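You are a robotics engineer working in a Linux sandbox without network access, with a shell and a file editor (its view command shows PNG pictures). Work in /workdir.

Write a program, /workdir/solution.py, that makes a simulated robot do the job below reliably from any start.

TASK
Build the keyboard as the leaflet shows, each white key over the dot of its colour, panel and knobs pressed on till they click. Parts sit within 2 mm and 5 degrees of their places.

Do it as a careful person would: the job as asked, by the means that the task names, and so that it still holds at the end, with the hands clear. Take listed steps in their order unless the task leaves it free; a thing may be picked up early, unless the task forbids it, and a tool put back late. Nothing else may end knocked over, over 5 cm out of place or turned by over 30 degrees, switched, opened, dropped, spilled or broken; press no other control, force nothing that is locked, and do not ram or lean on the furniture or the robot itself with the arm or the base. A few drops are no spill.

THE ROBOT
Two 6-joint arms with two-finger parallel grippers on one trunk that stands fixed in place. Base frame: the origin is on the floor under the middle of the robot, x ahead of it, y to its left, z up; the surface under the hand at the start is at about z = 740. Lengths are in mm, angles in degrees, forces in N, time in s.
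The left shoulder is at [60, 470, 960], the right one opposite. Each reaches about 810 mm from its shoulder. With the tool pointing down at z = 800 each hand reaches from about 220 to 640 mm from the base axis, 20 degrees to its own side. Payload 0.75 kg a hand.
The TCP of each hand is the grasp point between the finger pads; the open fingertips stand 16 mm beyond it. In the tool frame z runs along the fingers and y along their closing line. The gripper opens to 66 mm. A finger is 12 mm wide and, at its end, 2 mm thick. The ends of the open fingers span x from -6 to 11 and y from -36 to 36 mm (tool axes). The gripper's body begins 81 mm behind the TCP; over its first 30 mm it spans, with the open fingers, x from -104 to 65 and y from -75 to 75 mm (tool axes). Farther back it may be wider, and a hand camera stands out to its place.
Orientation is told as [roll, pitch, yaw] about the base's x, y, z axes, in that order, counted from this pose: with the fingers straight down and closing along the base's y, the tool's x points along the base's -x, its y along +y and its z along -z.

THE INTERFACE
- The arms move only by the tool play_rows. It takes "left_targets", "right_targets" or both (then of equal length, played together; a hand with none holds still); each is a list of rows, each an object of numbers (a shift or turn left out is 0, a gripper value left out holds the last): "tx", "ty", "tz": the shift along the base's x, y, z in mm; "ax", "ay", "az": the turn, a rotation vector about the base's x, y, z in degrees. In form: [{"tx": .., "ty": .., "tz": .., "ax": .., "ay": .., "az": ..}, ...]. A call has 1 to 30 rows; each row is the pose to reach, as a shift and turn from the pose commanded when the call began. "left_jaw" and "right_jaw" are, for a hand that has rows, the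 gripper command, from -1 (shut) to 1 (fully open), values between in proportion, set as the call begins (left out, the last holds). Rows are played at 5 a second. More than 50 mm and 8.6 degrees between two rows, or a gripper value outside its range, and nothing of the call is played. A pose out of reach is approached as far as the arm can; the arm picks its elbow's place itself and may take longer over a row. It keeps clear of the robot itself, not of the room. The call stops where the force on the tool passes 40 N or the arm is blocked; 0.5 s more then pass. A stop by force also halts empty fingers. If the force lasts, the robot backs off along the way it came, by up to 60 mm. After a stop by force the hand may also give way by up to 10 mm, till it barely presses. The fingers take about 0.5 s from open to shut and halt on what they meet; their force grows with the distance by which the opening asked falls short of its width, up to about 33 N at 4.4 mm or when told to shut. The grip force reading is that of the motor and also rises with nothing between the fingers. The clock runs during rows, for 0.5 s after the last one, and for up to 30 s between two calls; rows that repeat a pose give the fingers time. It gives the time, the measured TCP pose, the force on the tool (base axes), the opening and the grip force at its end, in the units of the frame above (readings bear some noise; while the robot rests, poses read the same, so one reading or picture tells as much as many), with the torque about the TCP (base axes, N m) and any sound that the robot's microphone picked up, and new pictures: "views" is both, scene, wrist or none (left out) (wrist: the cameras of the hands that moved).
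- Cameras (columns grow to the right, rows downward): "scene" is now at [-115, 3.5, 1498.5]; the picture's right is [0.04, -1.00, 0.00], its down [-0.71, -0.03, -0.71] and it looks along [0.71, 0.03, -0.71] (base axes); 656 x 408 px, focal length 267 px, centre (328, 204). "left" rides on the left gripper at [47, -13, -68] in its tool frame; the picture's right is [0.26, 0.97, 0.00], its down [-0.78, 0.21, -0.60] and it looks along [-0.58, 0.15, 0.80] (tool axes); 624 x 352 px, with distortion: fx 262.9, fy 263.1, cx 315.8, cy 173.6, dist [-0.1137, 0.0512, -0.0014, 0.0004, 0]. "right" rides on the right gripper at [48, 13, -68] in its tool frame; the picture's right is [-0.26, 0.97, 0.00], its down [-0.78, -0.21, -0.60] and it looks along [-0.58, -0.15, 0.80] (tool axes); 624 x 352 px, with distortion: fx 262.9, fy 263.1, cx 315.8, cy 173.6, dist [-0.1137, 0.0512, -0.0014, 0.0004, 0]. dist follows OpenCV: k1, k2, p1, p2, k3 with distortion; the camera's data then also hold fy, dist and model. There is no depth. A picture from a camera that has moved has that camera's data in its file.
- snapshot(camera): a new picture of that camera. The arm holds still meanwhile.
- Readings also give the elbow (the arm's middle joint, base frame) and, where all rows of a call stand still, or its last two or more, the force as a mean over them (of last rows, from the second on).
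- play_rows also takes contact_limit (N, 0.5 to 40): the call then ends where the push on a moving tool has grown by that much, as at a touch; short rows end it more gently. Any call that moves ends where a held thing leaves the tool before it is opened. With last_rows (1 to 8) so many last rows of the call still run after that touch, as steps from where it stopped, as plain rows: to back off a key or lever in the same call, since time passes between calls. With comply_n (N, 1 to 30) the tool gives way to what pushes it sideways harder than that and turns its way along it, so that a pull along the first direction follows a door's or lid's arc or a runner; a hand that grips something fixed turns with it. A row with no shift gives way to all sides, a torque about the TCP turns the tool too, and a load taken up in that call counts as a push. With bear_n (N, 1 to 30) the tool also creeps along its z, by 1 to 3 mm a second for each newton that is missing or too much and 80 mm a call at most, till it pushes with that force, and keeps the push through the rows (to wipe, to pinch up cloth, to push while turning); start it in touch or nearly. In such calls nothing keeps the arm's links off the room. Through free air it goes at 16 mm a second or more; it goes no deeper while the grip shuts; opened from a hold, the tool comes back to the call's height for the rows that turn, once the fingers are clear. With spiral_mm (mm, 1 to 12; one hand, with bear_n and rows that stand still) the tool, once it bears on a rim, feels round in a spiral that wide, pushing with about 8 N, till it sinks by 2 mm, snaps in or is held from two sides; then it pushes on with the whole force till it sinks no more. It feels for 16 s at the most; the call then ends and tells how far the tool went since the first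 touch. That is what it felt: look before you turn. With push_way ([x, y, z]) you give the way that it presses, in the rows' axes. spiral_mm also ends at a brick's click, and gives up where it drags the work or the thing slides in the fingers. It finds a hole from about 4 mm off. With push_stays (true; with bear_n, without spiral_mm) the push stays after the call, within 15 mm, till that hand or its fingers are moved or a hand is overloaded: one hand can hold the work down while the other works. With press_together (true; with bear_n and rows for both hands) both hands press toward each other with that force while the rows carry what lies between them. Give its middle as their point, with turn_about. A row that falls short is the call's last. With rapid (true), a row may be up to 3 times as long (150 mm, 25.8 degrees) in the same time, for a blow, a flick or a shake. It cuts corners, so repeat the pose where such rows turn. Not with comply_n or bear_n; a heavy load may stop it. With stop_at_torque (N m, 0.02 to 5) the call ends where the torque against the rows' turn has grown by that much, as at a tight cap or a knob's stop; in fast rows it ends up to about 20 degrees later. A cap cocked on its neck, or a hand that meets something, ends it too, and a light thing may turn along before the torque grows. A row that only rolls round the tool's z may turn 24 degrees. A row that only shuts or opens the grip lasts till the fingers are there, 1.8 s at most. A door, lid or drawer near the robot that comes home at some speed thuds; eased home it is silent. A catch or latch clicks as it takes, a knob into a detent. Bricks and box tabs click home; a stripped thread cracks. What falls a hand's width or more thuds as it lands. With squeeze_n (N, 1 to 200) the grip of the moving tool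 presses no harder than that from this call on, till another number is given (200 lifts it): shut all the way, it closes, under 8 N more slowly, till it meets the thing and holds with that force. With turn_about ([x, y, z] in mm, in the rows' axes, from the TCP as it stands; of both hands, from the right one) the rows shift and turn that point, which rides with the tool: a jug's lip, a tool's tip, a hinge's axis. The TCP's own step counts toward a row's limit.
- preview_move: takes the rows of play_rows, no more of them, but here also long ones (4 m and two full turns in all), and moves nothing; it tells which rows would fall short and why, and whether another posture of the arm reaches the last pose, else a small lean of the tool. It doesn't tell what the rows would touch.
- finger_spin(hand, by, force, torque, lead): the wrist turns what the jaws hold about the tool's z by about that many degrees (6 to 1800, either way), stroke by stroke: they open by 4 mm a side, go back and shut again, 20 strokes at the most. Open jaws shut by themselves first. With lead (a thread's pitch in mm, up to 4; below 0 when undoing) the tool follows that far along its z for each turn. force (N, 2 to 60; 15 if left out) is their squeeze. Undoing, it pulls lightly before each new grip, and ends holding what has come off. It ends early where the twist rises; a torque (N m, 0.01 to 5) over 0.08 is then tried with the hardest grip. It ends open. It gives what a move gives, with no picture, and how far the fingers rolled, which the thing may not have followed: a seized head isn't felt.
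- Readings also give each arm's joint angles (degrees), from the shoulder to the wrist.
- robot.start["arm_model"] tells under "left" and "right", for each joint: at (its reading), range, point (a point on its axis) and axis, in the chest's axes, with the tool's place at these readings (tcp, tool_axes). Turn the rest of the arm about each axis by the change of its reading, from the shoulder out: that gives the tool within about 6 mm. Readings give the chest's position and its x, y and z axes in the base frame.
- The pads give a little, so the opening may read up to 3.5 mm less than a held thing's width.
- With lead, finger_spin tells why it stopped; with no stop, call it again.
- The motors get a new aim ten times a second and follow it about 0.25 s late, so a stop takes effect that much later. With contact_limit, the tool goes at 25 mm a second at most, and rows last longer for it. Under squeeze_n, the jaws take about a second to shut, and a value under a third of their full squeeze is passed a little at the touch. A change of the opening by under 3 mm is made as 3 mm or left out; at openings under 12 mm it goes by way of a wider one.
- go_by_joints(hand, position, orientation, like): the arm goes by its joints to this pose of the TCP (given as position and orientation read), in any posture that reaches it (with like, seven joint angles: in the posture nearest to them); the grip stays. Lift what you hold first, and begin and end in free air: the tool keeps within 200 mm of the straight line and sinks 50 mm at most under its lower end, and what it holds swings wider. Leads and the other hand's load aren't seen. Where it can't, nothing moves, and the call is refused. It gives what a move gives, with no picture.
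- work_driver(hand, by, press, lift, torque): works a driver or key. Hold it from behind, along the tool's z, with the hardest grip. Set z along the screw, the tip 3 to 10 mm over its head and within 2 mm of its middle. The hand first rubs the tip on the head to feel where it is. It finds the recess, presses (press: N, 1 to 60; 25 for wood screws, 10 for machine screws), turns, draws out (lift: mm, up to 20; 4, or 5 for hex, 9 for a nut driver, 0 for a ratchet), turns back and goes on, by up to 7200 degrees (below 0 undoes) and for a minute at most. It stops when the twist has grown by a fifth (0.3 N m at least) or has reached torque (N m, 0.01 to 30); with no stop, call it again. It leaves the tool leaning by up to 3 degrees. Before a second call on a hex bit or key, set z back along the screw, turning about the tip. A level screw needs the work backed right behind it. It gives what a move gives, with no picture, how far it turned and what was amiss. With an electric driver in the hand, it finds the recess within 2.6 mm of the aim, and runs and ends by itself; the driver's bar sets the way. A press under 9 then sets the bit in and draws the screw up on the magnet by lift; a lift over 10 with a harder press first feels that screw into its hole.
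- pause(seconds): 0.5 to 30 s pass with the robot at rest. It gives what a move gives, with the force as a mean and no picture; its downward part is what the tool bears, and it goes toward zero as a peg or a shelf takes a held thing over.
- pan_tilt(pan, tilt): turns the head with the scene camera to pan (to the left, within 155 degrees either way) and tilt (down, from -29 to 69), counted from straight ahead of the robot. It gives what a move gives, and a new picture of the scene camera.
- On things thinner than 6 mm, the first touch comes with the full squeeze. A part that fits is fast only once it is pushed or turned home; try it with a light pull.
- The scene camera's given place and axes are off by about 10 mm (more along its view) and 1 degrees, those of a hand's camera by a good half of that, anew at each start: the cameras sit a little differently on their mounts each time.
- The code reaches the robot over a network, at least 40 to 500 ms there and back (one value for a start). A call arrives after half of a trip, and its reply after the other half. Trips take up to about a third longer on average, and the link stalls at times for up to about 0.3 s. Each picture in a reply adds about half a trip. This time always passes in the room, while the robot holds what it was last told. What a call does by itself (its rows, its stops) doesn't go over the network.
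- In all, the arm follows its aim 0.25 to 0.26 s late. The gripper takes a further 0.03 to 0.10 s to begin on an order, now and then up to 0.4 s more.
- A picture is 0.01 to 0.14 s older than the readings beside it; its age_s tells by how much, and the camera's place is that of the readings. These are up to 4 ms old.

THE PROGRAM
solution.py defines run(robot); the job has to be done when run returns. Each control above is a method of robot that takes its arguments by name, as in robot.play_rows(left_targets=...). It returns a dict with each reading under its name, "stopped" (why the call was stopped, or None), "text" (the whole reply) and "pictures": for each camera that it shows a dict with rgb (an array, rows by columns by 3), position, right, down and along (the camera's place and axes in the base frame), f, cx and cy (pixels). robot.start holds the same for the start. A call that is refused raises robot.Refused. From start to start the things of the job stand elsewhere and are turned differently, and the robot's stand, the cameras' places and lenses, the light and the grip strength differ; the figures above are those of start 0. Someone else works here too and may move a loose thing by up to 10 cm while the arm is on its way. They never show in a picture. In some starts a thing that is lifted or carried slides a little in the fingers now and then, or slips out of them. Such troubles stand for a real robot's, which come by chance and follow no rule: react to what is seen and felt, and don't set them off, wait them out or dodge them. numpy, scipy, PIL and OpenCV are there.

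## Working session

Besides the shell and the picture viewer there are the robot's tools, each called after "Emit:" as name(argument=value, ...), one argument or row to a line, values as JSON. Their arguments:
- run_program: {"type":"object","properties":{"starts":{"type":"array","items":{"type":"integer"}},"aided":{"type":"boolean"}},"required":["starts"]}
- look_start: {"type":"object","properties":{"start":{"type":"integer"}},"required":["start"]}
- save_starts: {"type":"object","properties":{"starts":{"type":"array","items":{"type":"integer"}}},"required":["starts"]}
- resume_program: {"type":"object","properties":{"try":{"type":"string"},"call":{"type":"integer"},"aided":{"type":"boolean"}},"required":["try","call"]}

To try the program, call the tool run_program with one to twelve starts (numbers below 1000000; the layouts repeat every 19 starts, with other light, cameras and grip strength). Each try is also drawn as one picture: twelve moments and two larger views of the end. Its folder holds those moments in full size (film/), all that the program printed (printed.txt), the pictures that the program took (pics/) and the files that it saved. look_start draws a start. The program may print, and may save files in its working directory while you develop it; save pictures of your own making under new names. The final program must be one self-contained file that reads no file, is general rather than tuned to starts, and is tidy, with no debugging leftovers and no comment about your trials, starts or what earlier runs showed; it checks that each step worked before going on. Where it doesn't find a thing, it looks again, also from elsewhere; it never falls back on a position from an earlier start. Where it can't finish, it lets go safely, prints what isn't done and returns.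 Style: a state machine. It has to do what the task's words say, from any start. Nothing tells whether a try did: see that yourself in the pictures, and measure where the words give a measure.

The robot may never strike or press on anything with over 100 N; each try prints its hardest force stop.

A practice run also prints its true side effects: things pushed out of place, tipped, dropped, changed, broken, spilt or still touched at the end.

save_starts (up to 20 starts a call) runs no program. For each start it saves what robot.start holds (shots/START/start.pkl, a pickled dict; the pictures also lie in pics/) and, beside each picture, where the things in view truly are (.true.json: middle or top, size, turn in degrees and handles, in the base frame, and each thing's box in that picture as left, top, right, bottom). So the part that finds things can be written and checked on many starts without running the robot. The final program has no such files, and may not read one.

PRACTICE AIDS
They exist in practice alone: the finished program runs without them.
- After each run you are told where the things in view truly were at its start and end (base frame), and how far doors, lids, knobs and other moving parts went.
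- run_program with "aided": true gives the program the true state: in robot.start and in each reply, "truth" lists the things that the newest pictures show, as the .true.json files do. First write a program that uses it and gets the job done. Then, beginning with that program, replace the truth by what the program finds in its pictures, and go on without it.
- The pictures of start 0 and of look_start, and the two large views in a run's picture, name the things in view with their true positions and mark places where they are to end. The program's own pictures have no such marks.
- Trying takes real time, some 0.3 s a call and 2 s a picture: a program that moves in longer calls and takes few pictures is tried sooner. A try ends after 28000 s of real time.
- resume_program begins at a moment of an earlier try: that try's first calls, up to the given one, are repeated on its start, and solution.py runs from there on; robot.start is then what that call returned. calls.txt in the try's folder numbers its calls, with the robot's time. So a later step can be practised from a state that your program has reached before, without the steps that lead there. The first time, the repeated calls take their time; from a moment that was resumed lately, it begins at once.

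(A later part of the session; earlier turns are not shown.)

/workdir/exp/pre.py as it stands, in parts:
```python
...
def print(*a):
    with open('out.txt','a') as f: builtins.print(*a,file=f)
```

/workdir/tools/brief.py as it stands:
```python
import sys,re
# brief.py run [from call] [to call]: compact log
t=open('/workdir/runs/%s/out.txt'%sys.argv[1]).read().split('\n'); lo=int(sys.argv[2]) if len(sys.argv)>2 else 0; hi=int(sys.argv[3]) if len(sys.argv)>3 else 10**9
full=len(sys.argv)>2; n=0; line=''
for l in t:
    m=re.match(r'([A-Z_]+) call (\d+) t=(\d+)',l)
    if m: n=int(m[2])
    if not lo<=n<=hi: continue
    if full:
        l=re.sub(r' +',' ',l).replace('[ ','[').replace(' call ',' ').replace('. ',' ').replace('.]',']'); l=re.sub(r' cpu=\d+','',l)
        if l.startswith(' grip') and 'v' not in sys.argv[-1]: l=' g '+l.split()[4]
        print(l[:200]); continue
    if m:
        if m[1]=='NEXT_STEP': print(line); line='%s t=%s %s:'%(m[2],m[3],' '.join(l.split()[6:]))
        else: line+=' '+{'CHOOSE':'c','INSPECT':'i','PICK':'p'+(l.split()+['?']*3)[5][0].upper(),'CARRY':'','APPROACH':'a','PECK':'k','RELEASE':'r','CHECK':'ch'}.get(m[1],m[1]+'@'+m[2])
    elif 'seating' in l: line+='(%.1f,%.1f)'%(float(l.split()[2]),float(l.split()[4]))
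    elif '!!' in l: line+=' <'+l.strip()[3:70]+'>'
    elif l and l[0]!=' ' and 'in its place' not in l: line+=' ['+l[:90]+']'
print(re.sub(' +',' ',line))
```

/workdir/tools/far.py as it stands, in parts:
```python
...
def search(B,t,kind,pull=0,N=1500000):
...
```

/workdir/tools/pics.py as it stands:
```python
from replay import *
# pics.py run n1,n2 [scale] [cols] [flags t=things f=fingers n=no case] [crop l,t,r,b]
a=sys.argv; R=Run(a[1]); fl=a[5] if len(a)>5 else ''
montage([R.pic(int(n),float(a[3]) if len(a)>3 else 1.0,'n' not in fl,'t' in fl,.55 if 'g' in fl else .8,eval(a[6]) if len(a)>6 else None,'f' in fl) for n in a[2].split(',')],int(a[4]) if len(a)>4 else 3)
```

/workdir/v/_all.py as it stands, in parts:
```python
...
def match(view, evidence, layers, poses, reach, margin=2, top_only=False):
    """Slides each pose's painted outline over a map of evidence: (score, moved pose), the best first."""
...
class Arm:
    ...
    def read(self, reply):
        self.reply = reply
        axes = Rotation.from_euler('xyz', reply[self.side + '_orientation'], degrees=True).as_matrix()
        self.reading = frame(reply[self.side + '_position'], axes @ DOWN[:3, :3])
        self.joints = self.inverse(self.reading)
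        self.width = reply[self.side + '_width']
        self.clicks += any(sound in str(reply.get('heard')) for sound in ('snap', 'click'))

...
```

View /workdir/v/a.png

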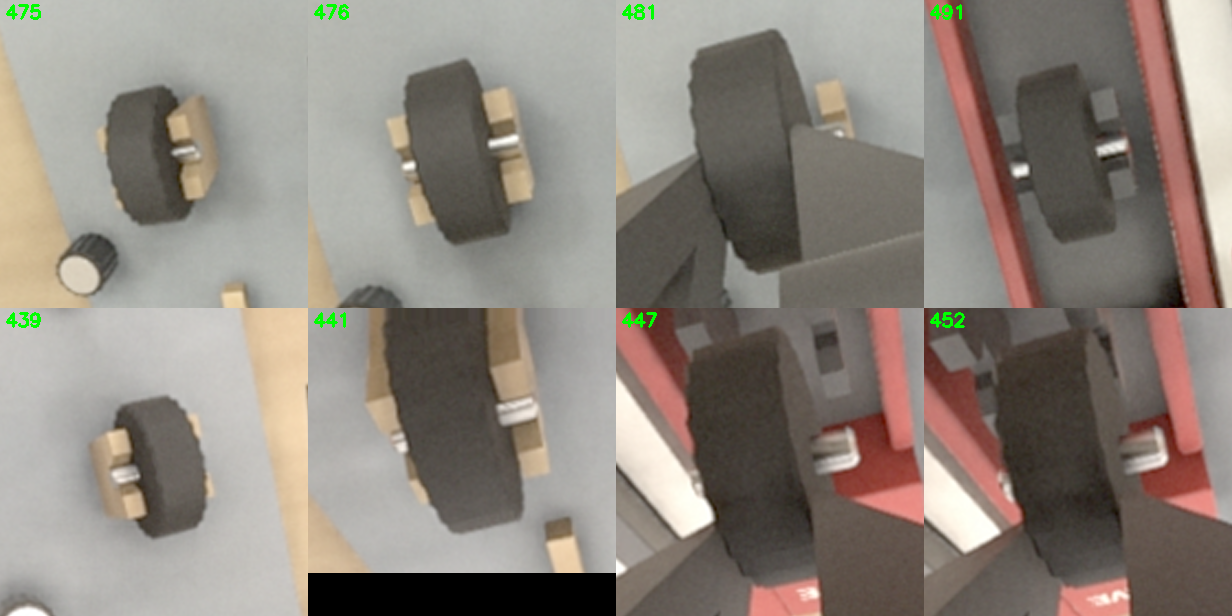

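```bash
cd /workdir/tools && python3 brief.py 030_start181 439 468 v | cut -c1-200 | grep -vE "^ *(grip|observe)"; cat ../src/40_arm.py
```

```text
PICK 441 t=1433 right wheel
 sink 444 drop 11.0 lag -0.3 miss [-0.46 -1.30 -0.33] [0.0 0.0 -0.1] q [5 34 99 -9 18 9] F [0.7, 0.3, 2.6]
 held 446 share 0.52 change [-0.7 0.2 0.9 0.0 1.3 -0.2]
CARRY 446 t=1445 right wheel
APPROACH 446 t=1445 right wheel
 held 447 share 0.50 change [-0.2 -0.5 -0.9 -0.0 -1.3 0.2]
 case 447 0.67 [0.19 1.49 0.03 -0.06 -0.06 -0.01]
PECK 447 t=1450 right wheel
 sink 452 drop 21.5 lag 19.5 miss [3.31 4.77 19.53] [-1.0 -1.8 0.2] q [52 61 38 -28 63 57] F [-0.5, 0.0, 11.4]
 held 452 share 0.43 change [-0.1 -0.2 0.0 -0.0 -0.0 -0.6]
 case 452 0.65 [-0.05 0.15 0.15 -0.00 -0.01 -0.01]
 seating aside 6.22 rise 23.89 [4.11 4.67 23.89 0.98 -1.75 -0.26]
PECK 453 t=1465 right wheel
 sink 457 drop 21.5 lag 19.2 miss [4.11 4.12 19.20] [-0.8 -1.6 0.1] q [52 61 38 -27 63 56] F [-4.5, -4.6, 12.0]
 held 457 share 0.47 change [-0.0 -0.1 0.0 -0.0 -0.0 -0.1]
 case 457 0.64 [0.31 0.24 -0.34 0.02 -0.01 -0.02]
 seating aside 6.17 rise 23.97 [4.68 4.02 23.97 0.76 -1.57 0.21]
PECK 458 t=1478 right wheel
 sink 461 drop 21.5 lag 19.6 miss [4.32 4.50 19.59] [-0.8 -1.5 0.1] q [51 62 37 -27 64 56] F [-1.0, -0.8, 10.5]
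 held 461 share 0.42 change [0.0 0.1 -0.0 0.0 0.0 0.5]
 case 461 0.64 [0.10 -0.03 0.19 -0.04 0.06 -0.06]
 seating aside 7.45 rise 24.01 [5.69 4.80 24.01 0.78 -1.54 0.87]
PECK 462 t=1487 right wheel
 sink 465 drop 21.5 lag -1.0 miss [0.09 0.64 -0.95] [0.1 0.1 0.1] q [52 63 37 -26 64 57] F [3.4, 3.5, 1.0]
 held 465 share 0.23 change [0.0 -0.0 -0.0 0.0 0.0 0.0]
 case 465 0.64 [0.10 0.19 -0.19 0.18 -0.12 0.19]
 seating aside 0.52 rise 3.28 [0.23 0.47 3.28 -0.22 0.23 -0.30]
RELEASE 466 t=1496 right wheel
CHECK 468 t=1500 right wheel
 case 469 0.67 [-0.12 0.18 0.20 -0.09 -0.00 -0.15]
 seating aside 0.73 rise 0.00 [0.06 0.73 0.00 -0.15 -0.00 0.08]
 seated 469 False 0.26 n8 x0.73
 case 471 0.63 [-0.24 -0.68 -0.54 0.05 0.21 -0.11]
 seating aside 0.43 rise -0.17 [0.19 0.39 -0.17 -0.05 -0.00 0.02]
 seated 471 True 0.29 n15 x1.01

# ---------------------------------------------------------------- the arms

UPPER_ARM, FOREARM, WRIST_TO_TCP = (60.0, 300.0), 300.0, 199.7
JOINT_LOW = np.array([-150.0, -60.0, 26.0, -160.0, 12.0, -168.0])
JOINT_HIGH = np.array([150.0, 68.8, 165.0, 160.0, 120.0, 168.0])
HALF_SLACK = np.array([0.13, 0.83, 0.35, 0.11, 0.18, 0.17])
RUN_UP = np.array([0.15, 0.45, 0.3, 0.3, 0.3, 0.4])
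EASY_ROOM = np.array([10.0, 10.0, 25.0, 15.0, 15.0, 12.0])
STIFFNESS = np.radians([300.0, 248.0, 232.0, 60.0, 500.0, 500.0]) * 1000
PARKED = np.array([-15.0, 5, 105, 0, 65, -80])
DOWN = turn('y', 180)
DOWNWARD = np.array([0.0, 0.0, -1.0])
TIP = (4.25, 0.0, 16.1)
OPEN = 66.0
# Balls round the hand and wrist (middle, radius) that the robot keeps off its platform's front edge (x, z).
BALLS = np.array([(3, 34, -5, 34), (3, -34, -5, 34), (1, 30, -71, 62), (1, -30, -71, 62), (-92, 0, -113, 43), (0, 0, -203, 67)])
PLATFORM_EDGE = np.array([[157.0], [830.0]])

MOUNTS = {side: frame((47.6, 12.55 * s, -68.15), Rotation.from_matrix(
    [[-0.256 * s, -0.7757, -0.5769], [0.9667, -0.2055 * s, -0.1528 * s], [0, -0.5968, 0.8024]]).as_matrix())
    for side, s in (('left', -1), ('right', 1))}

# One finger in the tool's frame, y counted from its inner face: its straight edges, and two hulls.
FINGER_EDGES = [((8.8, 2.73, 14.69), (17.31, 19.73, -24.57), 30), ((7.2, -0.08, 16.2), (1.4, -0.13, 16.13), 6),
                ((-1.24, 0.05, 14.28), (-19.61, 5.18, -35.83), 30)]
FINGER_HULLS = [np.array([(9.1, 0, 16.2), (9.1, 2.1, 16.2), (-0.6, 0, 16.1), (-0.6, 2.1, 16.1), (19.4, 24.2, -34.8),
                          (22.4, 6.6, -34.8), (-30.3, 8.2, -65), (-30.3, 25, -65)]),
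                np.array([(x, y, z) for y in (6.9, 26.2) for x, z in
                          [*circle(15.7, -50.7, 13.2, 16), (-20, -55), (15.7, -78), (18.5, -33)]])]
FINGER_PLANES = [ConvexHull(hull).equations for hull in FINGER_HULLS]
BODY = np.array([(x, y, -81) for x in np.linspace(-30, 30, 6) for y in np.linspace(-75, 75, 14)]
                + [(x, y, z) for x, z in ((-42, -81), (-54, -81), (-66, -81), (-78, -85), (-91, -90), (-104, -95),
                                          (-104, -108), (-104, -121), (-104, -135)) for y in np.linspace(-33, 33, 7)]
                + [(x, y, z) for x, z in ((40, -72), (48, -65), (57, -59), (66, -68), (66, -80)) for y in np.linspace(-26, 26, 6)])
FINGER = np.concatenate([np.linspace(FINGER_HULLS[0][i], FINGER_HULLS[0][j], n) for i, j, n in
                         ((0, 2, 4), (1, 3, 4), (0, 5, 14), (1, 4, 14), (2, 6, 22), (3, 7, 22))])
TRAVEL_Z = 828.0


def both_fingers(points, width):
    points = points + (0, width / 2, 0)
    return points, points * (1, -1, 1)


def hand_points(width):
    return np.concatenate([BODY, *both_fingers(FINGER, width)])


def platform_gap(tools):
    beyond = np.maximum(tools[..., 0:3:2, :3] @ BALLS[:, :3].T + tools[..., 0:3:2, 3:] - PLATFORM_EDGE, 0)
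    return (np.hypot(beyond[..., 0, :], beyond[..., 1, :]) - BALLS[:, 3]).min(-1)


def finger_gap(points, width):
    """How far points in the tool's frame lie outside the fingers."""
    points = np.stack([points[..., 0], np.abs(points[..., 1]) - width / 2, points[..., 2]], -1)
    return np.min([(points @ planes[:, :3].T + planes[:, 3]).max(-1) for planes in FINGER_PLANES], 0)


class FingerOutline:
    """The fingers' straight edges at one opening, in the form that `Fit` takes."""
    solids, tone = (), 0

    def __init__(self, width):
        self.samples = np.array([np.r_[point, (line[1] - line[0]) / norm(line[1] - line[0]), 0, 0, -1, 0, 0, -1, 0]
                                 for edge in FINGER_EDGES
                                 for line in both_fingers(np.linspace(*edge), width) for point in line])


def hand_axes(yaw, lean):
    """Fingers down, turned by yaw; a lean brings the camera on top."""
    return turn('z', yaw) @ turn('y', lean) @ DOWN


class Blocked(Exception):
    """A move was stopped or could not be made."""


class Arm:
    """One arm with its calibration, driven in joint space with the joints' slack made up for."""

    def __init__(self, robot, side):
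        self.robot, self.side = robot, side
        self.sign = -1 if side == 'left' else 1
        self.shoulder = np.array([60.0, -470.0 * self.sign, 960.0])
        self.offsets, self.seat, self.mount = np.zeros(6), SAME, MOUNTS[side]
        self.trim, self.way = np.zeros(6), np.ones(6)
        self.load, self.clicks = None, 0
        self.read(robot.start)
        self.meant, self.aim = self.joints, self.forward(self.joints + self.sag(self.joints))

    def forward(self, q):
        s = self.sign
        return (shift(*self.shoulder) @ turn('z', s * q[0]) @ turn('y', q[1]) @ shift(UPPER_ARM[0], 0, UPPER_ARM[1])
                @ turn('y', q[2]) @ shift(z=FOREARM) @ turn('z', s * q[3]) @ turn('y', q[4]) @ turn('z', s * q[5])
                @ shift(z=WRIST_TO_TCP))

    def inverse(self, pose):
        """The joints' angles for a pose or a stack of poses."""
        x, y, z = np.moveaxis(pose[..., :3, 3] - pose[..., :3, 2] * WRIST_TO_TCP - self.shoulder, -1, 0)
        upper, crook, swing = np.hypot(*UPPER_ARM), np.arctan2(*UPPER_ARM), np.arctan2(y, x)
        bend = np.arccos(np.clip((x * x + y * y + z * z - upper ** 2 - FOREARM ** 2) / (2 * upper * FOREARM), -1, 1))
        lift = np.arctan2(np.hypot(x, y), z) - np.arctan2(FOREARM * np.sin(bend), upper + FOREARM * np.cos(bend))
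        rows = np.moveaxis(pose[..., :3, :3], (-2, -1), (0, 1))
        ahead, side = np.cos(swing) * rows[0] + np.sin(swing) * rows[1], np.cos(swing) * rows[1] - np.sin(swing) * rows[0]
        under = np.cos(lift + bend) * ahead - np.sin(lift + bend) * rows[2]
        along = np.sin(lift + bend) * ahead + np.cos(lift + bend) * rows[2]
        return np.degrees(np.stack([self.sign * swing, lift - crook, bend + crook, self.sign * np.arctan2(side[2], under[2]),
                                    np.arccos(np.clip(along[2], -1, 1)), self.sign * np.arctan2(along[1], -along[0])], -1))

    def sag(self, q):
        """What gravity asks of the command beyond the joints' angles."""
        return np.array([0, -0.94 * np.sin(np.radians(q[1])) - 0.97, -0.53 * np.sin(np.radians(q[1] + q[2])), 0, 0.08, 0])

    def read(self, reply):
        self.reply = reply
        axes = Rotation.from_euler('xyz', reply[self.side + '_orientation'], degrees=True).as_matrix()
        self.reading = frame(reply[self.side + '_position'], axes @ DOWN[:3, :3])
        self.joints = self.inverse(self.reading)
        self.width = reply[self.side + '_width']
        self.clicks += any(sound in str(reply.get('heard')) for sound in ('snap', 'click'))

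    @property
    def holding(self):
        return self.load is not None and self.width > self.load.width - 5

    def tool_at(self, q):
        return self.forward(q + self.offsets) @ self.seat

    @property
    def tool(self):
        return self.tool_at(self.joints)

    def solve(self, tool):
        return self.inverse(tool @ inv(self.seat)) - self.offsets

    def strain(self, tools, rise=70.0):
        """How near poses, and the same poses raised, bring the joints to their limits or the hand to the robot's platform."""
        q = np.stack([self.solve(tools), self.solve(shift(z=rise) @ tools)])
        room, gap = np.minimum(q - JOINT_LOW, JOINT_HIGH - q).min(0), platform_gap(tools)
        strain = (np.clip(1 - room / EASY_ROOM, 0, 1) ** 2).sum(-1) + np.clip((45 - gap) / 25, 0, None) ** 2
        return np.where((room.min(-1) > 0) & (gap > 14), strain, np.inf)

    def view(self):
        """The hand camera's picture of the last reply, or a new one."""
        if self.side not in self.reply.get('pictures', ()):
            self.play([self.aim], views='wrist')
        view = View(self.reply['pictures'][self.side], self.tool @ self.mount)
        view.joints, view.width = self.joints, self.width
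        self.mask_fingers(view)
        return view

    def mask_fingers(self, view):
        fingers = np.zeros_like(view.free)
        for hull in FINGER_HULLS:
            for points in both_fingers(hull, self.width):
                fill_hull(fingers, view.project(apply(self.tool, points)), 1)
        view.free[cv2.dilate(fingers, np.ones((9, 9), np.uint8)) > 0] = 0

    def play(self, aims, width=None, **options):
        """Plays commanded poses as rows, with more rows between those that lie far apart."""
        rows, last = [], self.aim
        for aim in aims:
            step = untwist(inv(last) @ aim)
            count = int(max(norm(step[:3]) / 48, norm(step[3:]) / 8.3)) + 1
            rows += [last @ twist(step * (k + 1) / count) for k in range(count)]
            last = aim
        if width is not None:
            options[self.side + '_jaw'] = float(np.clip(width / OPEN * 2 - 1, -1, 1))
        views = options.pop('views', 'none')
        while rows:
            chunk, rows = rows[:30], rows[30:]
            moves = [np.r_[row[:3, 3] - self.aim[:3, 3], untwist(row @ inv(self.aim))[3:]] for row in chunk]
            options[self.side + '_targets'] = [dict(zip(('tx', 'ty', 'tz', 'ax', 'ay', 'az'), move.tolist())) for move in moves]
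            self.read(self.robot.play_rows(views='none' if rows else views, **options))
            self.aim = chunk[-1]
            if self.reply['stopped'] or 'out of reach' in self.reply['text']:
                self.aim = self.forward(self.joints + self.sag(self.joints))
                raise Blocked(self.reply['stopped'] or 'out of reach')

    def command(self, q, way):
        slack = HALF_SLACK + (0, 0.59 * np.sin(np.radians(max(q[1], 0))), 0, 0, 0, 0)
        return self.forward(q + self.sag(q) + self.trim + slack * way)

    def follow(self, path, then=(), way=None, rest=1, learn=0.5, **options):
        """Leads the joints along a path, taking up each joint's slack where it turns round.

        The angles in `then` follow with the slack taken up in the given way.
        """
        last, aims = self.joints, []
        for q in path:
            moving = np.abs(q - last) > 0.015
            self.way = np.where(moving, np.sign(q - last), self.way)
            aims.append(self.command(q, self.way))
            last = np.where(moving, q, last)
        for last in then:
            self.way = way
            aims.append(self.command(last, way))
        self.play(aims + aims[-1:] * rest, **options)
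        self.meant, self.trim = last, self.trim + learn * (last - self.joints)

    def poise(self, tool, down=DOWNWARD, lead=(), **options):
        """Comes to rest just short of a pose, with every joint's slack taken up as for a descent through it."""
        q = self.solve(tool)
        rate = self.solve(shift(*down) @ tool) - q
        way = np.where(rate >= 0, 1.0, -1.0)
        step = 4 * rate + way * RUN_UP
        trim, before = self.trim, np.inf
        for _ in range(4):
            self.follow([*lead, *[q - 2 * step] * 3], [q - 1.5 * step, q - step], way, 2, 0.8, **options)
            lead, beyond = (), self.joints - q
            foreseen = self.tool_at(q + np.where(beyond * way > 0, beyond, 0.2 * (beyond + step)))
            if norm(apply(foreseen, TIP) - apply(tool, TIP)) < 0.9:
                break
            short = (apply(self.tool_at(self.meant), TIP) - apply(self.tool, TIP)) @ down
            if short > max(5, 0.7 * before):
                self.trim = trim
                raise Blocked('something is in the way')
            before = short

    def sink(self, tool, drop, down=DOWNWARD, **options):
        """Goes on from being poised, through the pose and by `drop` beyond it, without turning a joint round.

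        It aims a little short, then makes up for what the readings lack. Tells by how much it stays short.
        """
        def lag():
            return drop - (apply(self.tool, TIP) - apply(tool, TIP)) @ down

        below = [self.solve(shift(*depth * down) @ tool) for depth in np.linspace(0, drop - 0.8, int(drop / 3.5) + 2)]
        self.follow([], [*np.linspace(self.meant, below[0], 4)[1:3], *below], self.way, 2, 0)
        self.deepen(np.clip(lag(), 0, 3.5) * (lag() < 6), down, **options)
        return lag()

    def deepen(self, depth, down=DOWNWARD, **options):
        tool = self.tool_at(self.meant)
        below = [self.solve(shift(*step * down) @ tool) for step in np.linspace(0, depth, int(depth / 3.5) + 2)[1:]]
        self.follow([], below, self.way, 1, 0, **options)

    def press(self, tool, force):
        """Bears straight down at the fingertips, asking of each joint what makes it give its share of the force.

        Most of the shoulder's slack is left out, since taking it up would read as a force.
        """
        q = self.solve(tool)
        levers = np.array([apply(self.tool_at(q + step), TIP)[2] - apply(tool, TIP)[2] for step in 0.1 * np.eye(6)]) / np.radians(0.1)
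        give = -force * levers / STIFFNESS
        way = np.where(np.abs(levers) > 15, np.sign(give), np.sign(self.way)) * (1, 0.3, 1, 1, 1, 1)
        self.follow([], [q + give * 0.8, q + give], way, 2, 0)

    def straight(self, start, goal, step):
        motion = untwist(inv(start) @ goal)
        count = int(max(norm(motion[:3]) / step, norm(motion[3:]) * 5 / step)) + 1
        return [self.solve(start @ twist(motion * (k + 1) / count)) for k in range(count)]

    def line(self, tool, step=12.0, **options):
        """Moves the tool straight to a pose."""
        self.follow(self.straight(self.tool, tool, step), **options)

    def lifted(self, tool):
        """The pose, raised till the hand and its load are at travelling height and clear of the platform."""
        points = hand_points(OPEN)
        if self.load is not None:
            points = np.r_[points, apply(self.load.held, self.load.shape.corners)]
        tool = shift(z=max(0.0, TRAVEL_Z - apply(tool, points)[:, 2].min())) @ tool
        while platform_gap(tool) < 14:
            tool = shift(z=4) @ tool
        return tool

    def route(self, tool):
        """The path up to travelling height, across by the joints, and down to a pose."""
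        here = self.tool
        up, over = self.lifted(here), self.lifted(tool)
        start, goal = self.solve(up), self.solve(over)
        poses = [self.tool_at(start + (goal - start) * t) for t in np.linspace(0, 1, 9)]
        steps = np.array([untwist(inv(a) @ b) for a, b in zip(poses, poses[1:])])
        count = int(8 * max(norm(steps[:, :3]).max() / 42, norm(steps[:, 3:]).max() / 7.5)) + 1
        path = self.straight(here, up, 20.0) if up[2, 3] > here[2, 3] + 1 else []
        for t in np.r_[0.4, np.arange(1, count + 1) + 0.1, count + 0.7, count + 1] / (count + 1):
            path.append(self.solve(self.lifted(self.tool_at(start + (goal - start) * t))))
        return path + (self.straight(over, tool, 15.0) if over[2, 3] > tool[2, 3] + 1 else [])

    def travel(self, tool, **options):
        self.follow(self.route(tool), **options)

    def park(self):
        if np.abs(self.joints - PARKED).max() > 5:
            self.travel(self.tool_at(PARKED))

    def grip(self, width, rows=2, **options):
        self.play([self.aim] * rows, width=width, **options)

    def looking(self, target, distance, axes):
        """The tool's poses that show a point in the clear part of the picture, and the camera's rays to it."""
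        rays = (axes @ self.mount)[..., :3, :3] @ (0, -0.17, 0.985)
        tools = axes.copy()
        tools[..., :3, 3] = target - distance * rays - axes[..., :3, :3] @ self.mount[:3, 3]
        return tools, rays
```

```bash
cd /workdir/tools && f() { echo "== $1"; python3 brief.py $1 $2 $3 v | cut -c1-170 | grep -vE "^ *(grip|observe)"; }; f 034_start184 255 289; f 029_start178 68 100
```

```text
== 034_start184
CARRY 257 t=800 right purple key
APPROACH 257 t=800 right purple key
 held 258 share 0.80 change [-0.4 -0.1 -0.1 0.0 -1.0 -0.4]
 case 258 0.69 [1.57 0.66 0.13 0.01 -0.34 -0.10]
PECK 258 t=805 right purple key
 sink 261 drop 9.2 lag 12.7 miss [6.04 2.67 12.70] [0.3 1.5 0.3] q [35 30 110 -82 24 -70] F [-7.4, -3.6, 13.3]
 held 261 share 0.80 change [0.2 0.0 -0.1 -0.0 -1.0 0.3]
 case 261 0.61 [0.37 -0.35 -0.30 0.03 -0.07 0.08]
 seating aside 6.23 rise 21.64 [5.85 2.92 18.32 0.43 -2.43 0.14]
PECK 262 t=813 right purple key
 sink 265 drop 9.2 lag 12.8 miss [4.25 3.07 12.84] [0.8 1.4 0.1] q [35 30 110 -78 23 -73] F [-3.2, -1.3, 14.3]
 held 265 share 0.78 change [-0.2 -0.0 0.3 -0.0 -1.0 0.1]
 case 265 0.65 [0.21 -0.03 0.34 -0.08 0.10 -0.03]
 seating aside 4.65 rise 21.74 [3.74 2.63 18.39 0.70 -2.45 0.54]
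PECK 266 t=820 right purple key
 sink 269 drop 9.2 lag 12.7 miss [4.47 1.77 12.72] [0.3 1.4 0.3] q [35 30 109 -73 24 -78] F [-3.1, -3.4, 14.7]
 held 269 share 0.79 change [-0.2 -0.0 0.3 -0.0 -1.5 -0.0]
 case 269 0.57 [-0.13 -0.04 -0.08 0.09 0.01 0.03]
 seating aside 3.82 rise 22.24 [3.68 1.90 18.37 0.32 -2.83 -0.06]
PECK 270 t=828 right purple key
 sink 274 drop 9.2 lag 13.1 miss [4.25 1.86 13.07] [0.3 1.3 0.1] q [34 30 108 -67 24 -85] F [-3.0, -1.8, 14.4]
 held 274 share 0.66 change [4.2 0.9 -4.2 -0.1 2.1 0.7]
 case 274 0.69 [0.25 -0.03 0.27 -0.17 0.20 0.02]
 seating aside 8.72 rise 17.26 [8.09 1.97 17.03 0.26 0.61 0.82]
PECK 275 t=837 right purple key
 sink 278 drop 9.2 lag 4.1 miss [2.14 0.16 4.10] [-0.2 0.7 0.4] q [35 30 110 -75 25 -75] F [-0.8, -1.2, 8.4]
 held 278 share 0.90 change [-0.6 -0.1 -0.1 0.2 5.5 -0.4]
 case 278 0.60 [-0.60 0.39 0.12 0.02 0.07 -0.14]
 seating aside 2.21 rise 17.77 [0.97 1.24 16.06 0.35 4.63 -0.66]
PECK 279 t=844 right purple key
 sink 282 drop 9.2 lag 6.9 miss [1.80 1.81 6.92] [0.3 0.4 0.1] q [37 30 113 -94 26 -57] F [-4.6, -3.3, 6.0]
 held 282 share 0.83 change [-0.2 -0.0 -0.0 0.0 0.6 -0.2]
 case 282 0.61 [-0.29 -0.05 -0.30 0.14 -0.24 0.07]
 seating aside 1.92 rise 15.33 [1.39 1.26 15.18 0.16 0.38 -0.08]
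PECK 283 t=852 right purple key
 sink 286 drop 9.2 lag -0.4 miss [2.01 -0.32 -0.45] [-0.2 0.2 0.0] q [37 31 113 -98 27 -52] F [-1.2, -3.4, 4.2]
 held 286 share 0.78 change [-0.7 -0.0 0.0 -0.1 -1.4 -0.1]
 case 286 0.60 [-0.08 0.14 -0.74 -0.09 -0.37 -0.04]
 seating aside 0.69 rise 8.10 [-0.15 -0.38 6.37 -0.13 -1.26 -0.18]
 held 287 share 0.83 change [0.4 0.0 -0.0 0.1 0.8 0.0]
 case 287 0.55 [-0.39 0.10 0.89 0.21 0.63 0.09]
 seating aside 0.56 rise 3.30 [-0.13 -0.18 1.88 -0.25 -1.04 -0.25]
RELEASE 287 t=858 right purple key
CHECK 289 t=863 right purple key
 case 290 0.73 [0.66 0.28 -0.21 -0.12 -0.07 -0.13]
 seating aside 1.19 rise 5.90 [1.54 -0.11 2.22 -0.20 -2.69 -0.21]
 seated 290 False 0.89 n101 x1.07
 case 291 0.77 [-0.07 -0.07 0.01 -0.04 -0.19 0.11]
 seating aside 0.51 rise -0.13 [0.46 0.24 -0.16 0.20 -0.02 0.01]
 seated 291 True 0.89 n211 x1.00

== 029_start178
RELEASE 68 t=254 left red key
CHECK 70 t=257 left red key
 case 71 0.76 [0.11 0.00 0.84 0.03 0.12 -0.03]
 seating aside 0.71 rise -0.32 [0.13 -0.57 -0.34 -0.52 -0.02 0.52]
 seated 71 True 0.96 n110 x1.01
DONE 71 t=258 left red key
red key is in its place
NEXT_STEP 71 t=258 left orange key
CHOOSE 71 t=258 left orange key
 -> right orange [-9 -239 -10 -1 1 -176] cost 1.6 fit 1.0 site [52.0 0.0 12.4] lean 43 open 26
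INSPECT 72 t=264 right orange key
 measure 73 74 True [0.96 0.91] orange [0.2 0.1 -0.5 -0.2 -0.1 0.1] at [-9.3 -238.9 -10.6 0.1 -0.0 -175.5]
 -> right orange [-9 -239 -11 0 -0 -176] cost 1.6 fit 1.0 site [52.0 0.0 12.4] lean 42 open 26
PICK 74 t=273 right orange key
 sink 77 drop 11.0 lag -0.1 miss [0.01 0.22 -0.09] [0.0 -0.2 -0.1] q [24 51 77 14 92 14] F [-5.3, -2.9, 3.4]
 held 79 share 0.80 change [0.2 -0.0 -0.4 0.0 0.7 0.0]
CARRY 79 t=282 right orange key
APPROACH 79 t=282 right orange key
 held 81 share 0.73 change [0.4 0.0 -0.1 0.0 1.2 0.0]
 case 81 0.78 [0.00 0.52 -0.29 0.03 -0.15 -0.11]
PECK 81 t=291 right orange key
 sink 84 drop 9.2 lag 8.7 miss [2.22 2.07 8.71] [0.5 0.7 0.4] q [58 63 45 -44 55 -100] F [-2.7, -5.8, 5.0]
 held 84 share 0.80 change [-0.3 -0.0 0.0 -0.0 1.0 0.2]
 case 84 0.73 [-0.36 0.77 0.17 -0.19 0.01 -0.13]
 seating aside 2.26 rise 16.86 [1.58 1.17 16.78 0.86 0.22 0.39]
PECK 85 t=297 right orange key
 sink 88 drop 9.2 lag 8.9 miss [1.67 2.34 8.87] [0.3 0.8 0.2] q [59 63 44 -46 56 -100] F [-6.0, -8.0, 4.6]
 held 88 share 0.81 change [-0.1 0.0 0.0 0.0 0.9 0.1]
 case 88 0.75 [0.13 -0.24 -0.07 0.09 -0.07 0.04]
 seating aside 2.85 rise 16.86 [0.88 2.52 16.78 0.30 0.21 0.16]
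PECK 89 t=304 right orange key
 sink 92 drop 9.2 lag 8.2 miss [0.55 3.96 8.18] [0.7 0.6 0.3] q [59 63 45 -47 55 -98] F [-0.9, -1.8, 5.1]
 held 92 share 0.83 change [-0.3 -0.0 -0.1 -0.0 0.6 -0.2]
 case 92 0.79 [0.01 0.12 -0.07 -0.01 0.02 0.03]
 seating aside 4.03 rise 16.08 [-1.00 3.89 16.06 0.74 0.04 0.08]
PECK 93 t=310 right orange key
 sink 96 drop 9.2 lag 8.2 miss [0.64 3.13 8.23] [0.5 0.3 0.2] q [59 63 45 -47 55 -98] F [-5.5, -8.8, 5.6]
 held 96 share 0.85 change [0.0 -0.0 0.0 0.0 0.6 0.0]
 case 96 0.73 [-0.01 -0.15 -0.14 0.03 -0.02 -0.04]
 seating aside 3.59 rise 16.46 [0.82 3.20 16.36 0.42 0.26 0.25]
PECK 97 t=317 right orange key
 sink 100 drop 9.2 lag 8.1 miss [0.74 2.28 8.07] [0.4 0.6 0.0] q [59 63 46 -49 55 -97] F [-5.0, -8.2, 6.2]
 held 100 share 0.88 change [0.1 0.0 -0.0 -0.0 1.6 0.0]
 case 100 0.75 [0.02 -0.27 0.20 0.07 0.12 0.07]
 seating aside 3.34 rise 16.75 [0.19 3.09 16.45 0.19 0.81 0.19]
```

```bash
cd /workdir/tools && f() { echo "== $1"; python3 brief.py $1 $2 $3 v | cut -c1-170 | grep -vE "^ *(grip|observe)"; }; f 029_start178 101 114; f 029_start179 184 232 | grep -E "sink|seating|held|[A-Z]{4}" | cut -c1-120; python3 pics.py 029_start178 81,84,96,108 1.6 2 g 120,0,520,260
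```

```text
== 029_start178
PECK 101 t=323 right orange key
 sink 104 drop 9.2 lag 8.1 miss [1.67 3.06 8.13] [0.3 0.8 0.3] q [60 63 47 -52 54 -94] F [-2.6, -4.7, 4.3]
 held 104 share 0.80 change [-0.9 0.1 -0.2 0.1 -0.8 -0.2]
 case 104 0.76 [0.26 0.28 -0.32 0.03 -0.07 0.00]
 seating aside 2.38 rise 16.60 [0.41 2.38 14.56 0.43 -1.49 -0.12]
PECK 105 t=330 right orange key
 sink 108 drop 9.2 lag -1.7 miss [1.10 -0.48 -1.65] [-0.3 0.0 -0.1] q [59 64 47 -50 55 -95] F [-6.1, -11.4, 3.2]
 held 108 share 0.82 change [0.5 -0.1 0.0 -0.0 1.3 0.2]
 case 108 0.78 [-0.22 -0.39 0.39 -0.13 -0.01 -0.05]
 seating aside 0.36 rise 7.58 [-0.39 -0.30 7.10 -0.23 1.29 0.09]
 held 109 share 0.89 change [0.5 -0.3 2.7 -0.0 -0.9 -0.0]
 case 109 0.81 [0.24 0.33 0.17 -0.03 -0.03 0.04]
 seating aside 1.12 rise 5.64 [0.85 -0.49 5.57 -0.03 0.18 -0.16]
RELEASE 109 t=336 right orange key
CHECK 111 t=340 right orange key
 case 112 0.72 [0.00 -0.60 -0.29 0.15 -0.01 0.09]
 seating aside 1.24 rise 6.42 [1.53 -0.30 2.95 -0.16 -2.54 -0.21]
 seated 112 False 0.93 n105 x1.11
 case 113 0.83 [-0.17 0.04 -0.14 0.09 0.07 -0.01]
 seating aside 0.41 rise 0.37 [0.38 -0.00 0.30 0.28 0.19 -0.01]
 seated 113 True 0.93 n227 x1.00
DONE 113 t=346 right orange key
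orange key is in its place
NEXT_STEP 113 t=346 right yellow key
CHOOSE 113 t=346 right yellow key
 -> left yellow [16 187 -9 -1 0 3] cost 1.0 fit 0.7 site [52.0 -4.7 12.4] lean 32 open 26
INSPECT 114 t=351 left yellow key
 measure 115 116 True [0.90 0.95] yellow [-0.4 -0.4 -0.7 0.8 -0.0 -0.0] at [14.5 186.2 -10.5 -0.0 -0.1 2.9]
 -> left yellow [15 186 -10 -0 -0 3] cost 1.0 fit 0.7 site [52.0 -4.7 12.4] lean 33 open 26

CARRY 184 t=594 left purple key
STAGE 184 t=594 left purple key
 sink 188 drop 26.0 lag 1.8 miss [-1.73 -2.54 1.80] [0.1 0.3 0.0] q [63 56 56 4 58 148] F [-0.2, 2.4, 5.4]
CHOOSE 190 t=610 left purple key
INSPECT 191 t=616 right purple key
PICK 193 t=627 right purple key
 sink 196 drop 11.0 lag 0.8 miss [1.82 1.45 0.82] [-0.1 0.3 -0.3] q [46 35 104 59 30 91] F [-2.7, -2.9, 3.0]
 held 198 share 0.64 change [1.3 -0.0 -0.5 0.0 2.4 -0.1]
CARRY 198 t=637 right purple key
APPROACH 198 t=637 right purple key
 held 200 share 0.67 change [-0.2 0.0 0.1 -0.0 -0.3 0.1]
PECK 200 t=648 right purple key
 sink 203 drop 9.2 lag 3.1 miss [-0.27 0.98 3.09] [0.2 0.5 0.1] q [51 39 90 -43 42 -93] F [-2.0, -3.5, 7.8]
 held 203 share 0.67 change [-0.2 0.0 0.2 0.0 2.4 0.6]
 seating aside 1.68 rise 13.59 [-1.38 0.41 12.84 0.29 2.02 0.61]
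PECK 204 t=656 right purple key
 sink 207 drop 9.2 lag 3.7 miss [1.56 0.31 3.71] [0.1 0.4 0.2] q [51 39 90 -48 42 -88] F [-4.1, -5.6, 9.5]
 held 207 share 0.87 change [-0.3 -0.1 0.2 0.1 6.1 -0.3]
 seating aside 1.09 rise 18.95 [-0.07 0.64 16.84 0.39 5.76 -0.40]
PECK 208 t=664 right purple key
 sink 211 drop 9.2 lag 7.7 miss [2.46 1.73 7.74] [0.3 0.6 0.2] q [53 39 93 -61 42 -75] F [-3.3, -2.9, 5.7]
 held 211 share 0.86 change [-0.0 -0.0 -0.0 0.1 1.1 0.0]
 seating aside 2.06 rise 16.20 [1.30 1.43 16.04 0.38 0.41 0.12]
PECK 212 t=671 right purple key
 sink 215 drop 9.2 lag 8.7 miss [2.14 2.13 8.72] [0.7 0.8 0.4] q [53 39 94 -64 42 -72] F [-0.1, -1.1, 5.6]
 held 215 share 0.88 change [-0.0 -0.0 -0.1 0.0 0.2 -0.0]
 seating aside 2.97 rise 16.78 [2.14 2.03 16.01 0.71 -0.56 0.16]
PECK 216 t=678 right purple key
 sink 219 drop 9.2 lag 6.6 miss [1.22 2.70 6.57] [-0.1 0.5 0.1] q [54 40 93 -63 43 -73] F [-3.8, -5.5, 7.2]
 held 219 share 0.92 change [0.0 -0.0 -0.0 0.0 2.8 0.2]
 seating aside 3.39 rise 17.21 [0.82 3.17 16.38 0.09 2.25 0.04]
PECK 220 t=686 right purple key
 sink 223 drop 9.2 lag 7.0 miss [2.39 2.93 7.00] [0.2 0.7 -0.0] q [54 40 94 -69 44 -67] F [-3.9, -4.8, 6.8]
 held 223 share 0.91 change [0.0 -0.0 0.1 0.1 2.8 0.0]
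 seating aside 3.00 rise 17.63 [1.47 2.27 16.81 0.17 2.19 0.15]
PECK 224 t=693 right purple key
 sink 227 drop 9.2 lag 6.8 miss [1.65 1.88 6.81] [0.2 0.5 0.2] q [55 41 96 -74 45 -61] F [-3.1, -5.3, 7.2]
 held 227 share 0.94 change [-0.1 -0.0 0.0 0.1 2.8 0.0]
 seating aside 1.73 rise 17.87 [-0.64 1.65 17.02 0.31 2.31 0.05]
PECK 228 t=700 right purple key
 sink 231 drop 9.2 lag -2.0 miss [-0.04 0.14 -1.96] [-0.1 -0.1 -0.1] q [56 42 96 -79 47 -56] F [-4.2, -4.0, 2.6]
 held 231 share 0.83 change [0.1 0.0 0.4 0.0 2.7 0.6]
 seating aside 1.42 rise 10.16 [0.68 -0.72 9.15 -0.22 2.73 0.60]
 held 232 share 0.79 change [0.0 0.0 0.2 0.0 0.2 0.0]
 seating aside 1.54 rise 5.91 [0.69 -0.81 4.75 -0.12 3.12 0.64]
RELEASE 232 t=708 right purple key
```

View /workdir/v/a.png

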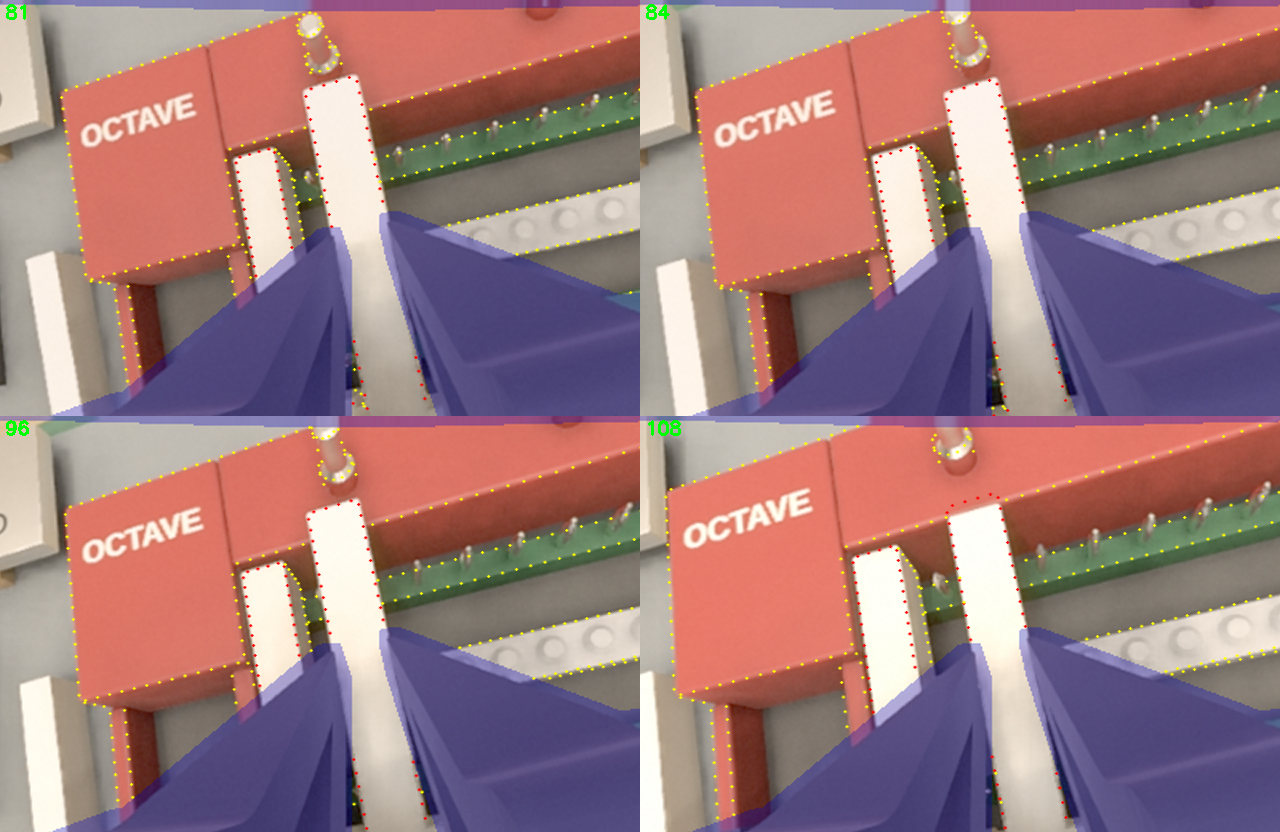

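```bash
cd /workdir/tools && python3 pics.py 030_start181 447,452,461,465 1.6 2 g 120,0,520,260; python3 brief.py 030_start181 438 441 v | cut -c1-170; grep -h -A12 "^CHOOSE.*wheel" ../runs/02[569]_*/out.txt ../runs/030*/out.txt | grep -- "-> .* wheel" | awk '{for(i=1;i<=NF;i++){if($i=="fit")f=$(i+1); if($i=="lean")l=$(i+1)}; print $2,f,l}' | sort | uniq -c
```

```text
DONE 438 t=1420 right black key 5
black key 5 is in its place
NEXT_STEP 438 t=1420 right wheel
CHOOSE 438 t=1420 right wheel
 -> right wheel [104 -297 13 0 -0 0] cost 2.8 fit 1.7 site [0.0 0.0 15.1] lean 30 open 26
INSPECT 438 t=1420 right wheel
 observe 439 right gone: [] new: []
 measure 439 441 True [0.65 0.51] wheel [1.4 -0.2 -1.2 1.2 -0.0 0.6] at [105.8 -296.9 10.9 0.0 -0.0 0.5]
 -> right wheel [106 -297 11 0 -0 0] cost 2.8 fit 1.7 site [0.0 0.0 15.1] lean 30 open 26
PICK 441 t=1433 right wheel
 sink 444 drop 11.0 lag -0.3 miss [-0.46 -1.30 -0.33] [0.0 0.0 -0.1] q [5 34 99 -9 18 9] F [0.7, 0.3, 2.6]
 grip 445 0.0 -> 12.8 33.0
 held 446 share 0.52 change [-0.7 0.2 0.9 0.0 1.3 -0.2]

     46 left 0.0 22
      2 left 0.3 12
      4 left 0.4 33
     22 right 0.0 22
      1 right 0.2 28
     33 right 0.3 12
     10 right 0.7 0
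      1 right 0.7 42
      4 right 1.7 30
```

View /workdir/v/a.png

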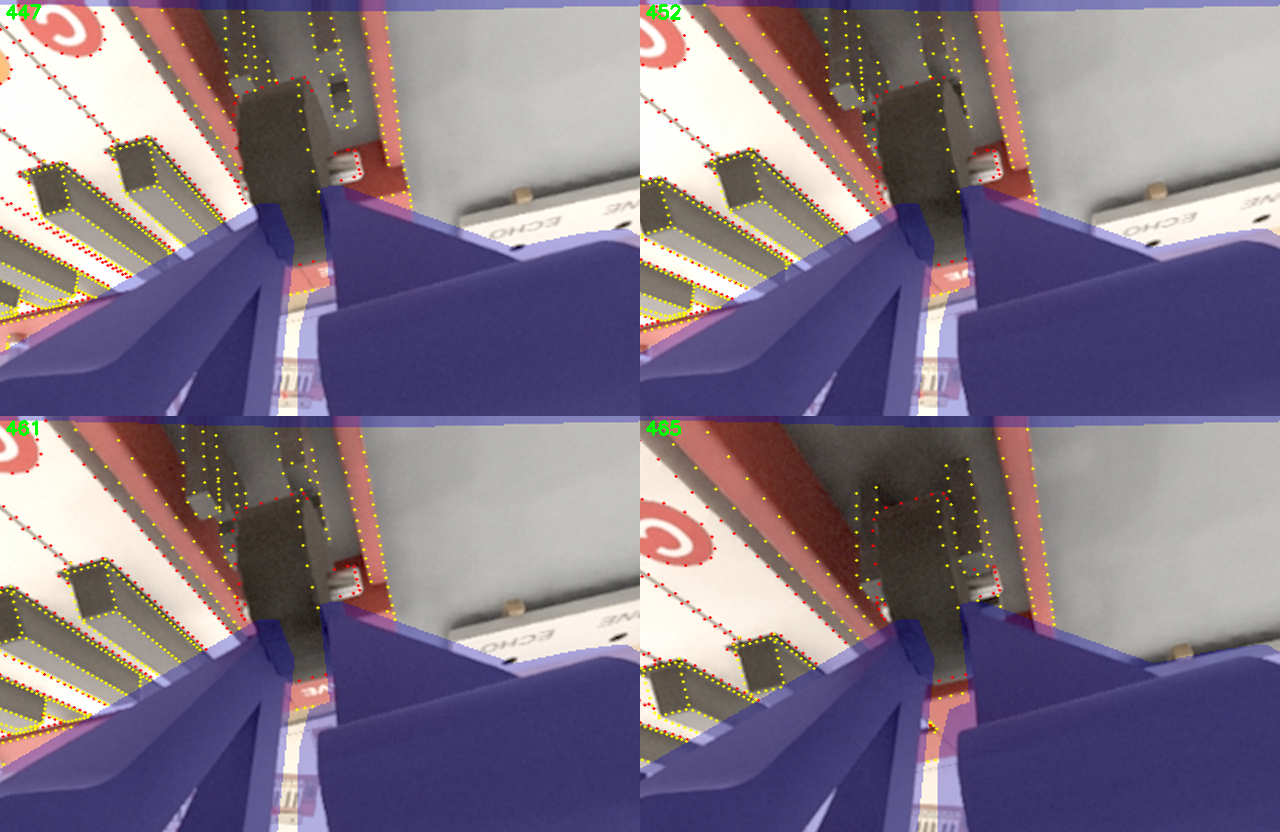

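```bash
cd /workdir/tools && cat > pecks2.py <<'E'
import sys,re,glob,collections,numpy as np
rows=[]
for pat in sys.argv[1:]:
  for d in sorted(glob.glob('/workdir/runs/%s_*'%pat)):
    L=open(d+'/out.txt').read().split('\n'); cur=None; k=0
    for l in L:
        m=re.match(r'([A-Z_]{3,}) call (\d+) \S+ \S+ (\w+) (.*)',l)
        if m:
            if cur is not None: cur['ok']=m[1]=='RELEASE'; cur['next']=m[1]; rows.append(cur); cur=None
            if m[1]=='APPROACH': k=0
            if m[1]=='PECK': cur=dict(run=d.split('/')[-1],n=m[2],arm=m[3],part=m[4],k=k); k+=1
        elif cur is not None:
            m=re.search(r'seating aside (\S+) rise (\S+) \[(.*)\]',l)
            if m and 'rise' not in cur: cur['rise']=float(m[2]); cur['p']=np.array(m[3].split(),float)
            m=re.search(r'lag (\S+) miss \[(.*?)\]',l)
            if m: cur['lag']=float(m[1]); cur['miss']=np.array(m[2].split(),float)
def kind(p): return 'black' if 'black' in p else 'white' if 'key' in p else p.split()[0] if 'knob' in p else p
g=collections.defaultdict(list)
for r in rows:
    if 'rise' in r: g[kind(r['part']),r['arm']].append(r)
for key,rs in sorted(g.items()):
    first=[r for r in rs if r['k']==0]; bad=[r for r in rs if not r['ok']]; good=[r for r in rs if r['ok']]
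    print(key,'first %d/%d'%(sum(r['ok'] for r in first),len(first)),'all %d/%d'%(len(good),len(rs)),'by k',[(k,sum(r['ok'] for r in rs if r['k']==k),sum(r['k']==k for r in rs)) for k in range(1,8) if any(r['k']==k for r in rs)])
    print('     good miss',np.mean([r['miss'][:2] for r in good],0).round(2),np.std([r['miss'][:2] for r in good],0).round(2),'seen',np.mean([r['p'][:2] for r in good],0).round(2),'bad z',sorted(round(r['p'][2]) for r in bad))
E
python3 pecks2.py 025 026 029 030 034
```

```text
('black', 'left') first 49/62 all 62/86 by k [(1, 7, 13), (2, 2, 6), (3, 3, 4), (4, 1, 1)]
     good miss [-0.01 -0.01] [0.42 0.39] seen [-0.21  0.08] bad z [7, 8, 10, 13, 14, 15, 15, 15, 15, 15, 16, 16, 16, 16, 16, 16, 16, 17, 17, 18, 18, 19, 19, 19]
('black', 'right') first 89/123 all 123/175 by k [(1, 22, 34), (2, 8, 12), (3, 3, 4), (4, 0, 1), (5, 1, 1)]
     good miss [ 0.11 -0.13] [0.51 0.37] seen [ 0.16 -0.09] bad z [6, 7, 7, 8, 8, 8, 9, 9, 10, 10, 10, 10, 10, 11, 11, 11, 11, 11, 12, 12, 12, 13, 14, 15, 15, 15, 15, 15, 15, 15, 15, 15, 16, 16, 16, 16, 16, 16, 16, 16, 16, 16, 17, 17, 17, 17, 18, 18, 19, 20, 20, 21]
('contact strip', 'right') first 25/38 all 38/56 by k [(1, 9, 13), (2, 3, 4), (3, 1, 1)]
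     good miss [-0.32  0.31] [0.31 0.35] seen [-0.27 -0.11] bad z [4, 5, 6, 6, 6, 6, 6, 6, 6, 6, 6, 6, 6, 7, 7, 7, 7, 7]
('knob', 'right') first 74/109 all 108/170 by k [(1, 21, 35), (2, 6, 14), (3, 7, 8), (4, 0, 1), (5, 0, 1), (6, 0, 1), (7, 0, 1)]
     good miss [-0.17  0.37] [0.46 0.44] seen [-0.34  0.01] bad z [9, 9, 9, 9, 9, 9, 9, 9, 9, 10, 10, 10, 10, 10, 10, 10, 10, 10, 10, 10, 10, 10, 10, 10, 10, 10, 10, 10, 10, 10, 10, 10, 10, 10, 10, 10, 10, 10, 10, 10, 10, 10, 10, 10, 10, 10, 10, 11, 11, 11, 11, 11, 11, 11, 16, 16, 16, 17, 18, 19, 19, 20]
('panel', 'left') first 6/7 all 7/8 by k [(1, 1, 1)]
     good miss [-0.33 -0.23] [0.81 0.66] seen [-0.14  0.44] bad z [18]
('panel', 'right') first 26/29 all 29/32 by k [(1, 3, 3)]
     good miss [-0.39  0.09] [0.63 0.7 ] seen [-0.6  -0.47] bad z [12, 17, 21]
('wheel', 'left') first 14/25 all 25/39 by k [(1, 9, 11), (2, 1, 2), (3, 1, 1)]
     good miss [ 0.07 -0.27] [0.7  0.65] seen [-0.44 -0.29] bad z [6, 7, 23, 24, 25, 25, 25, 25, 26, 26, 26, 26, 26, 27]
('wheel', 'right') first 9/12 all 12/17 by k [(1, 2, 3), (2, 0, 1), (3, 1, 1)]
     good miss [0.02 0.59] [0.73 0.48] seen [ 0.44 -0.4 ] bad z [5, 6, 24, 24, 24]
('white', 'left') first 45/48 all 48/52 by k [(1, 2, 3), (2, 1, 1)]
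     good miss [-0.01 -0.15] [0.48 0.36] seen [-0.42  0.08] bad z [9, 10, 12, 12]
('white', 'right') first 193/258 all 255/380 by k [(1, 43, 65), (2, 13, 22), (3, 2, 9), (4, 0, 7), (5, 0, 7), (6, 2, 7), (7, 2, 5)]
     good miss [ 0.15 -0.1 ] [0.45 0.41] seen [-0.31 -0.13] bad z [8, 8, 8, 9, 9, 9, 10, 10, 10, 10, 10, 10, 10, 10, 10, 10, 10, 10, 11, 11, 11, 11, 11, 11, 11, 11, 11, 11, 11, 11, 11, 12, 12, 12, 12, 12, 12, 12, 12, 12, 12, 12, 12, 12, 13, 13, 13, 14, 14, 14, 14, 14, 15, 15, 15, 15, 15, 15, 15, 15, 15, 15, 15, 15, 15, 15, 15, 15, 15, 15, 15, 15, 15, 15, 15, 15, 15, 15, 15, 15, 15, 15, 15, 15, 15, 16, 16, 16, 16, 16, 16, 16, 16, 16, 16, 16, 16, 16, 16, 16, 16, 16, 16, 16, 16, 16, 17, 17, 17, 17, 17, 17, 17, 17, 17, 17, 17, 17, 17, 18, 18, 18, 18, 18, 18]
```

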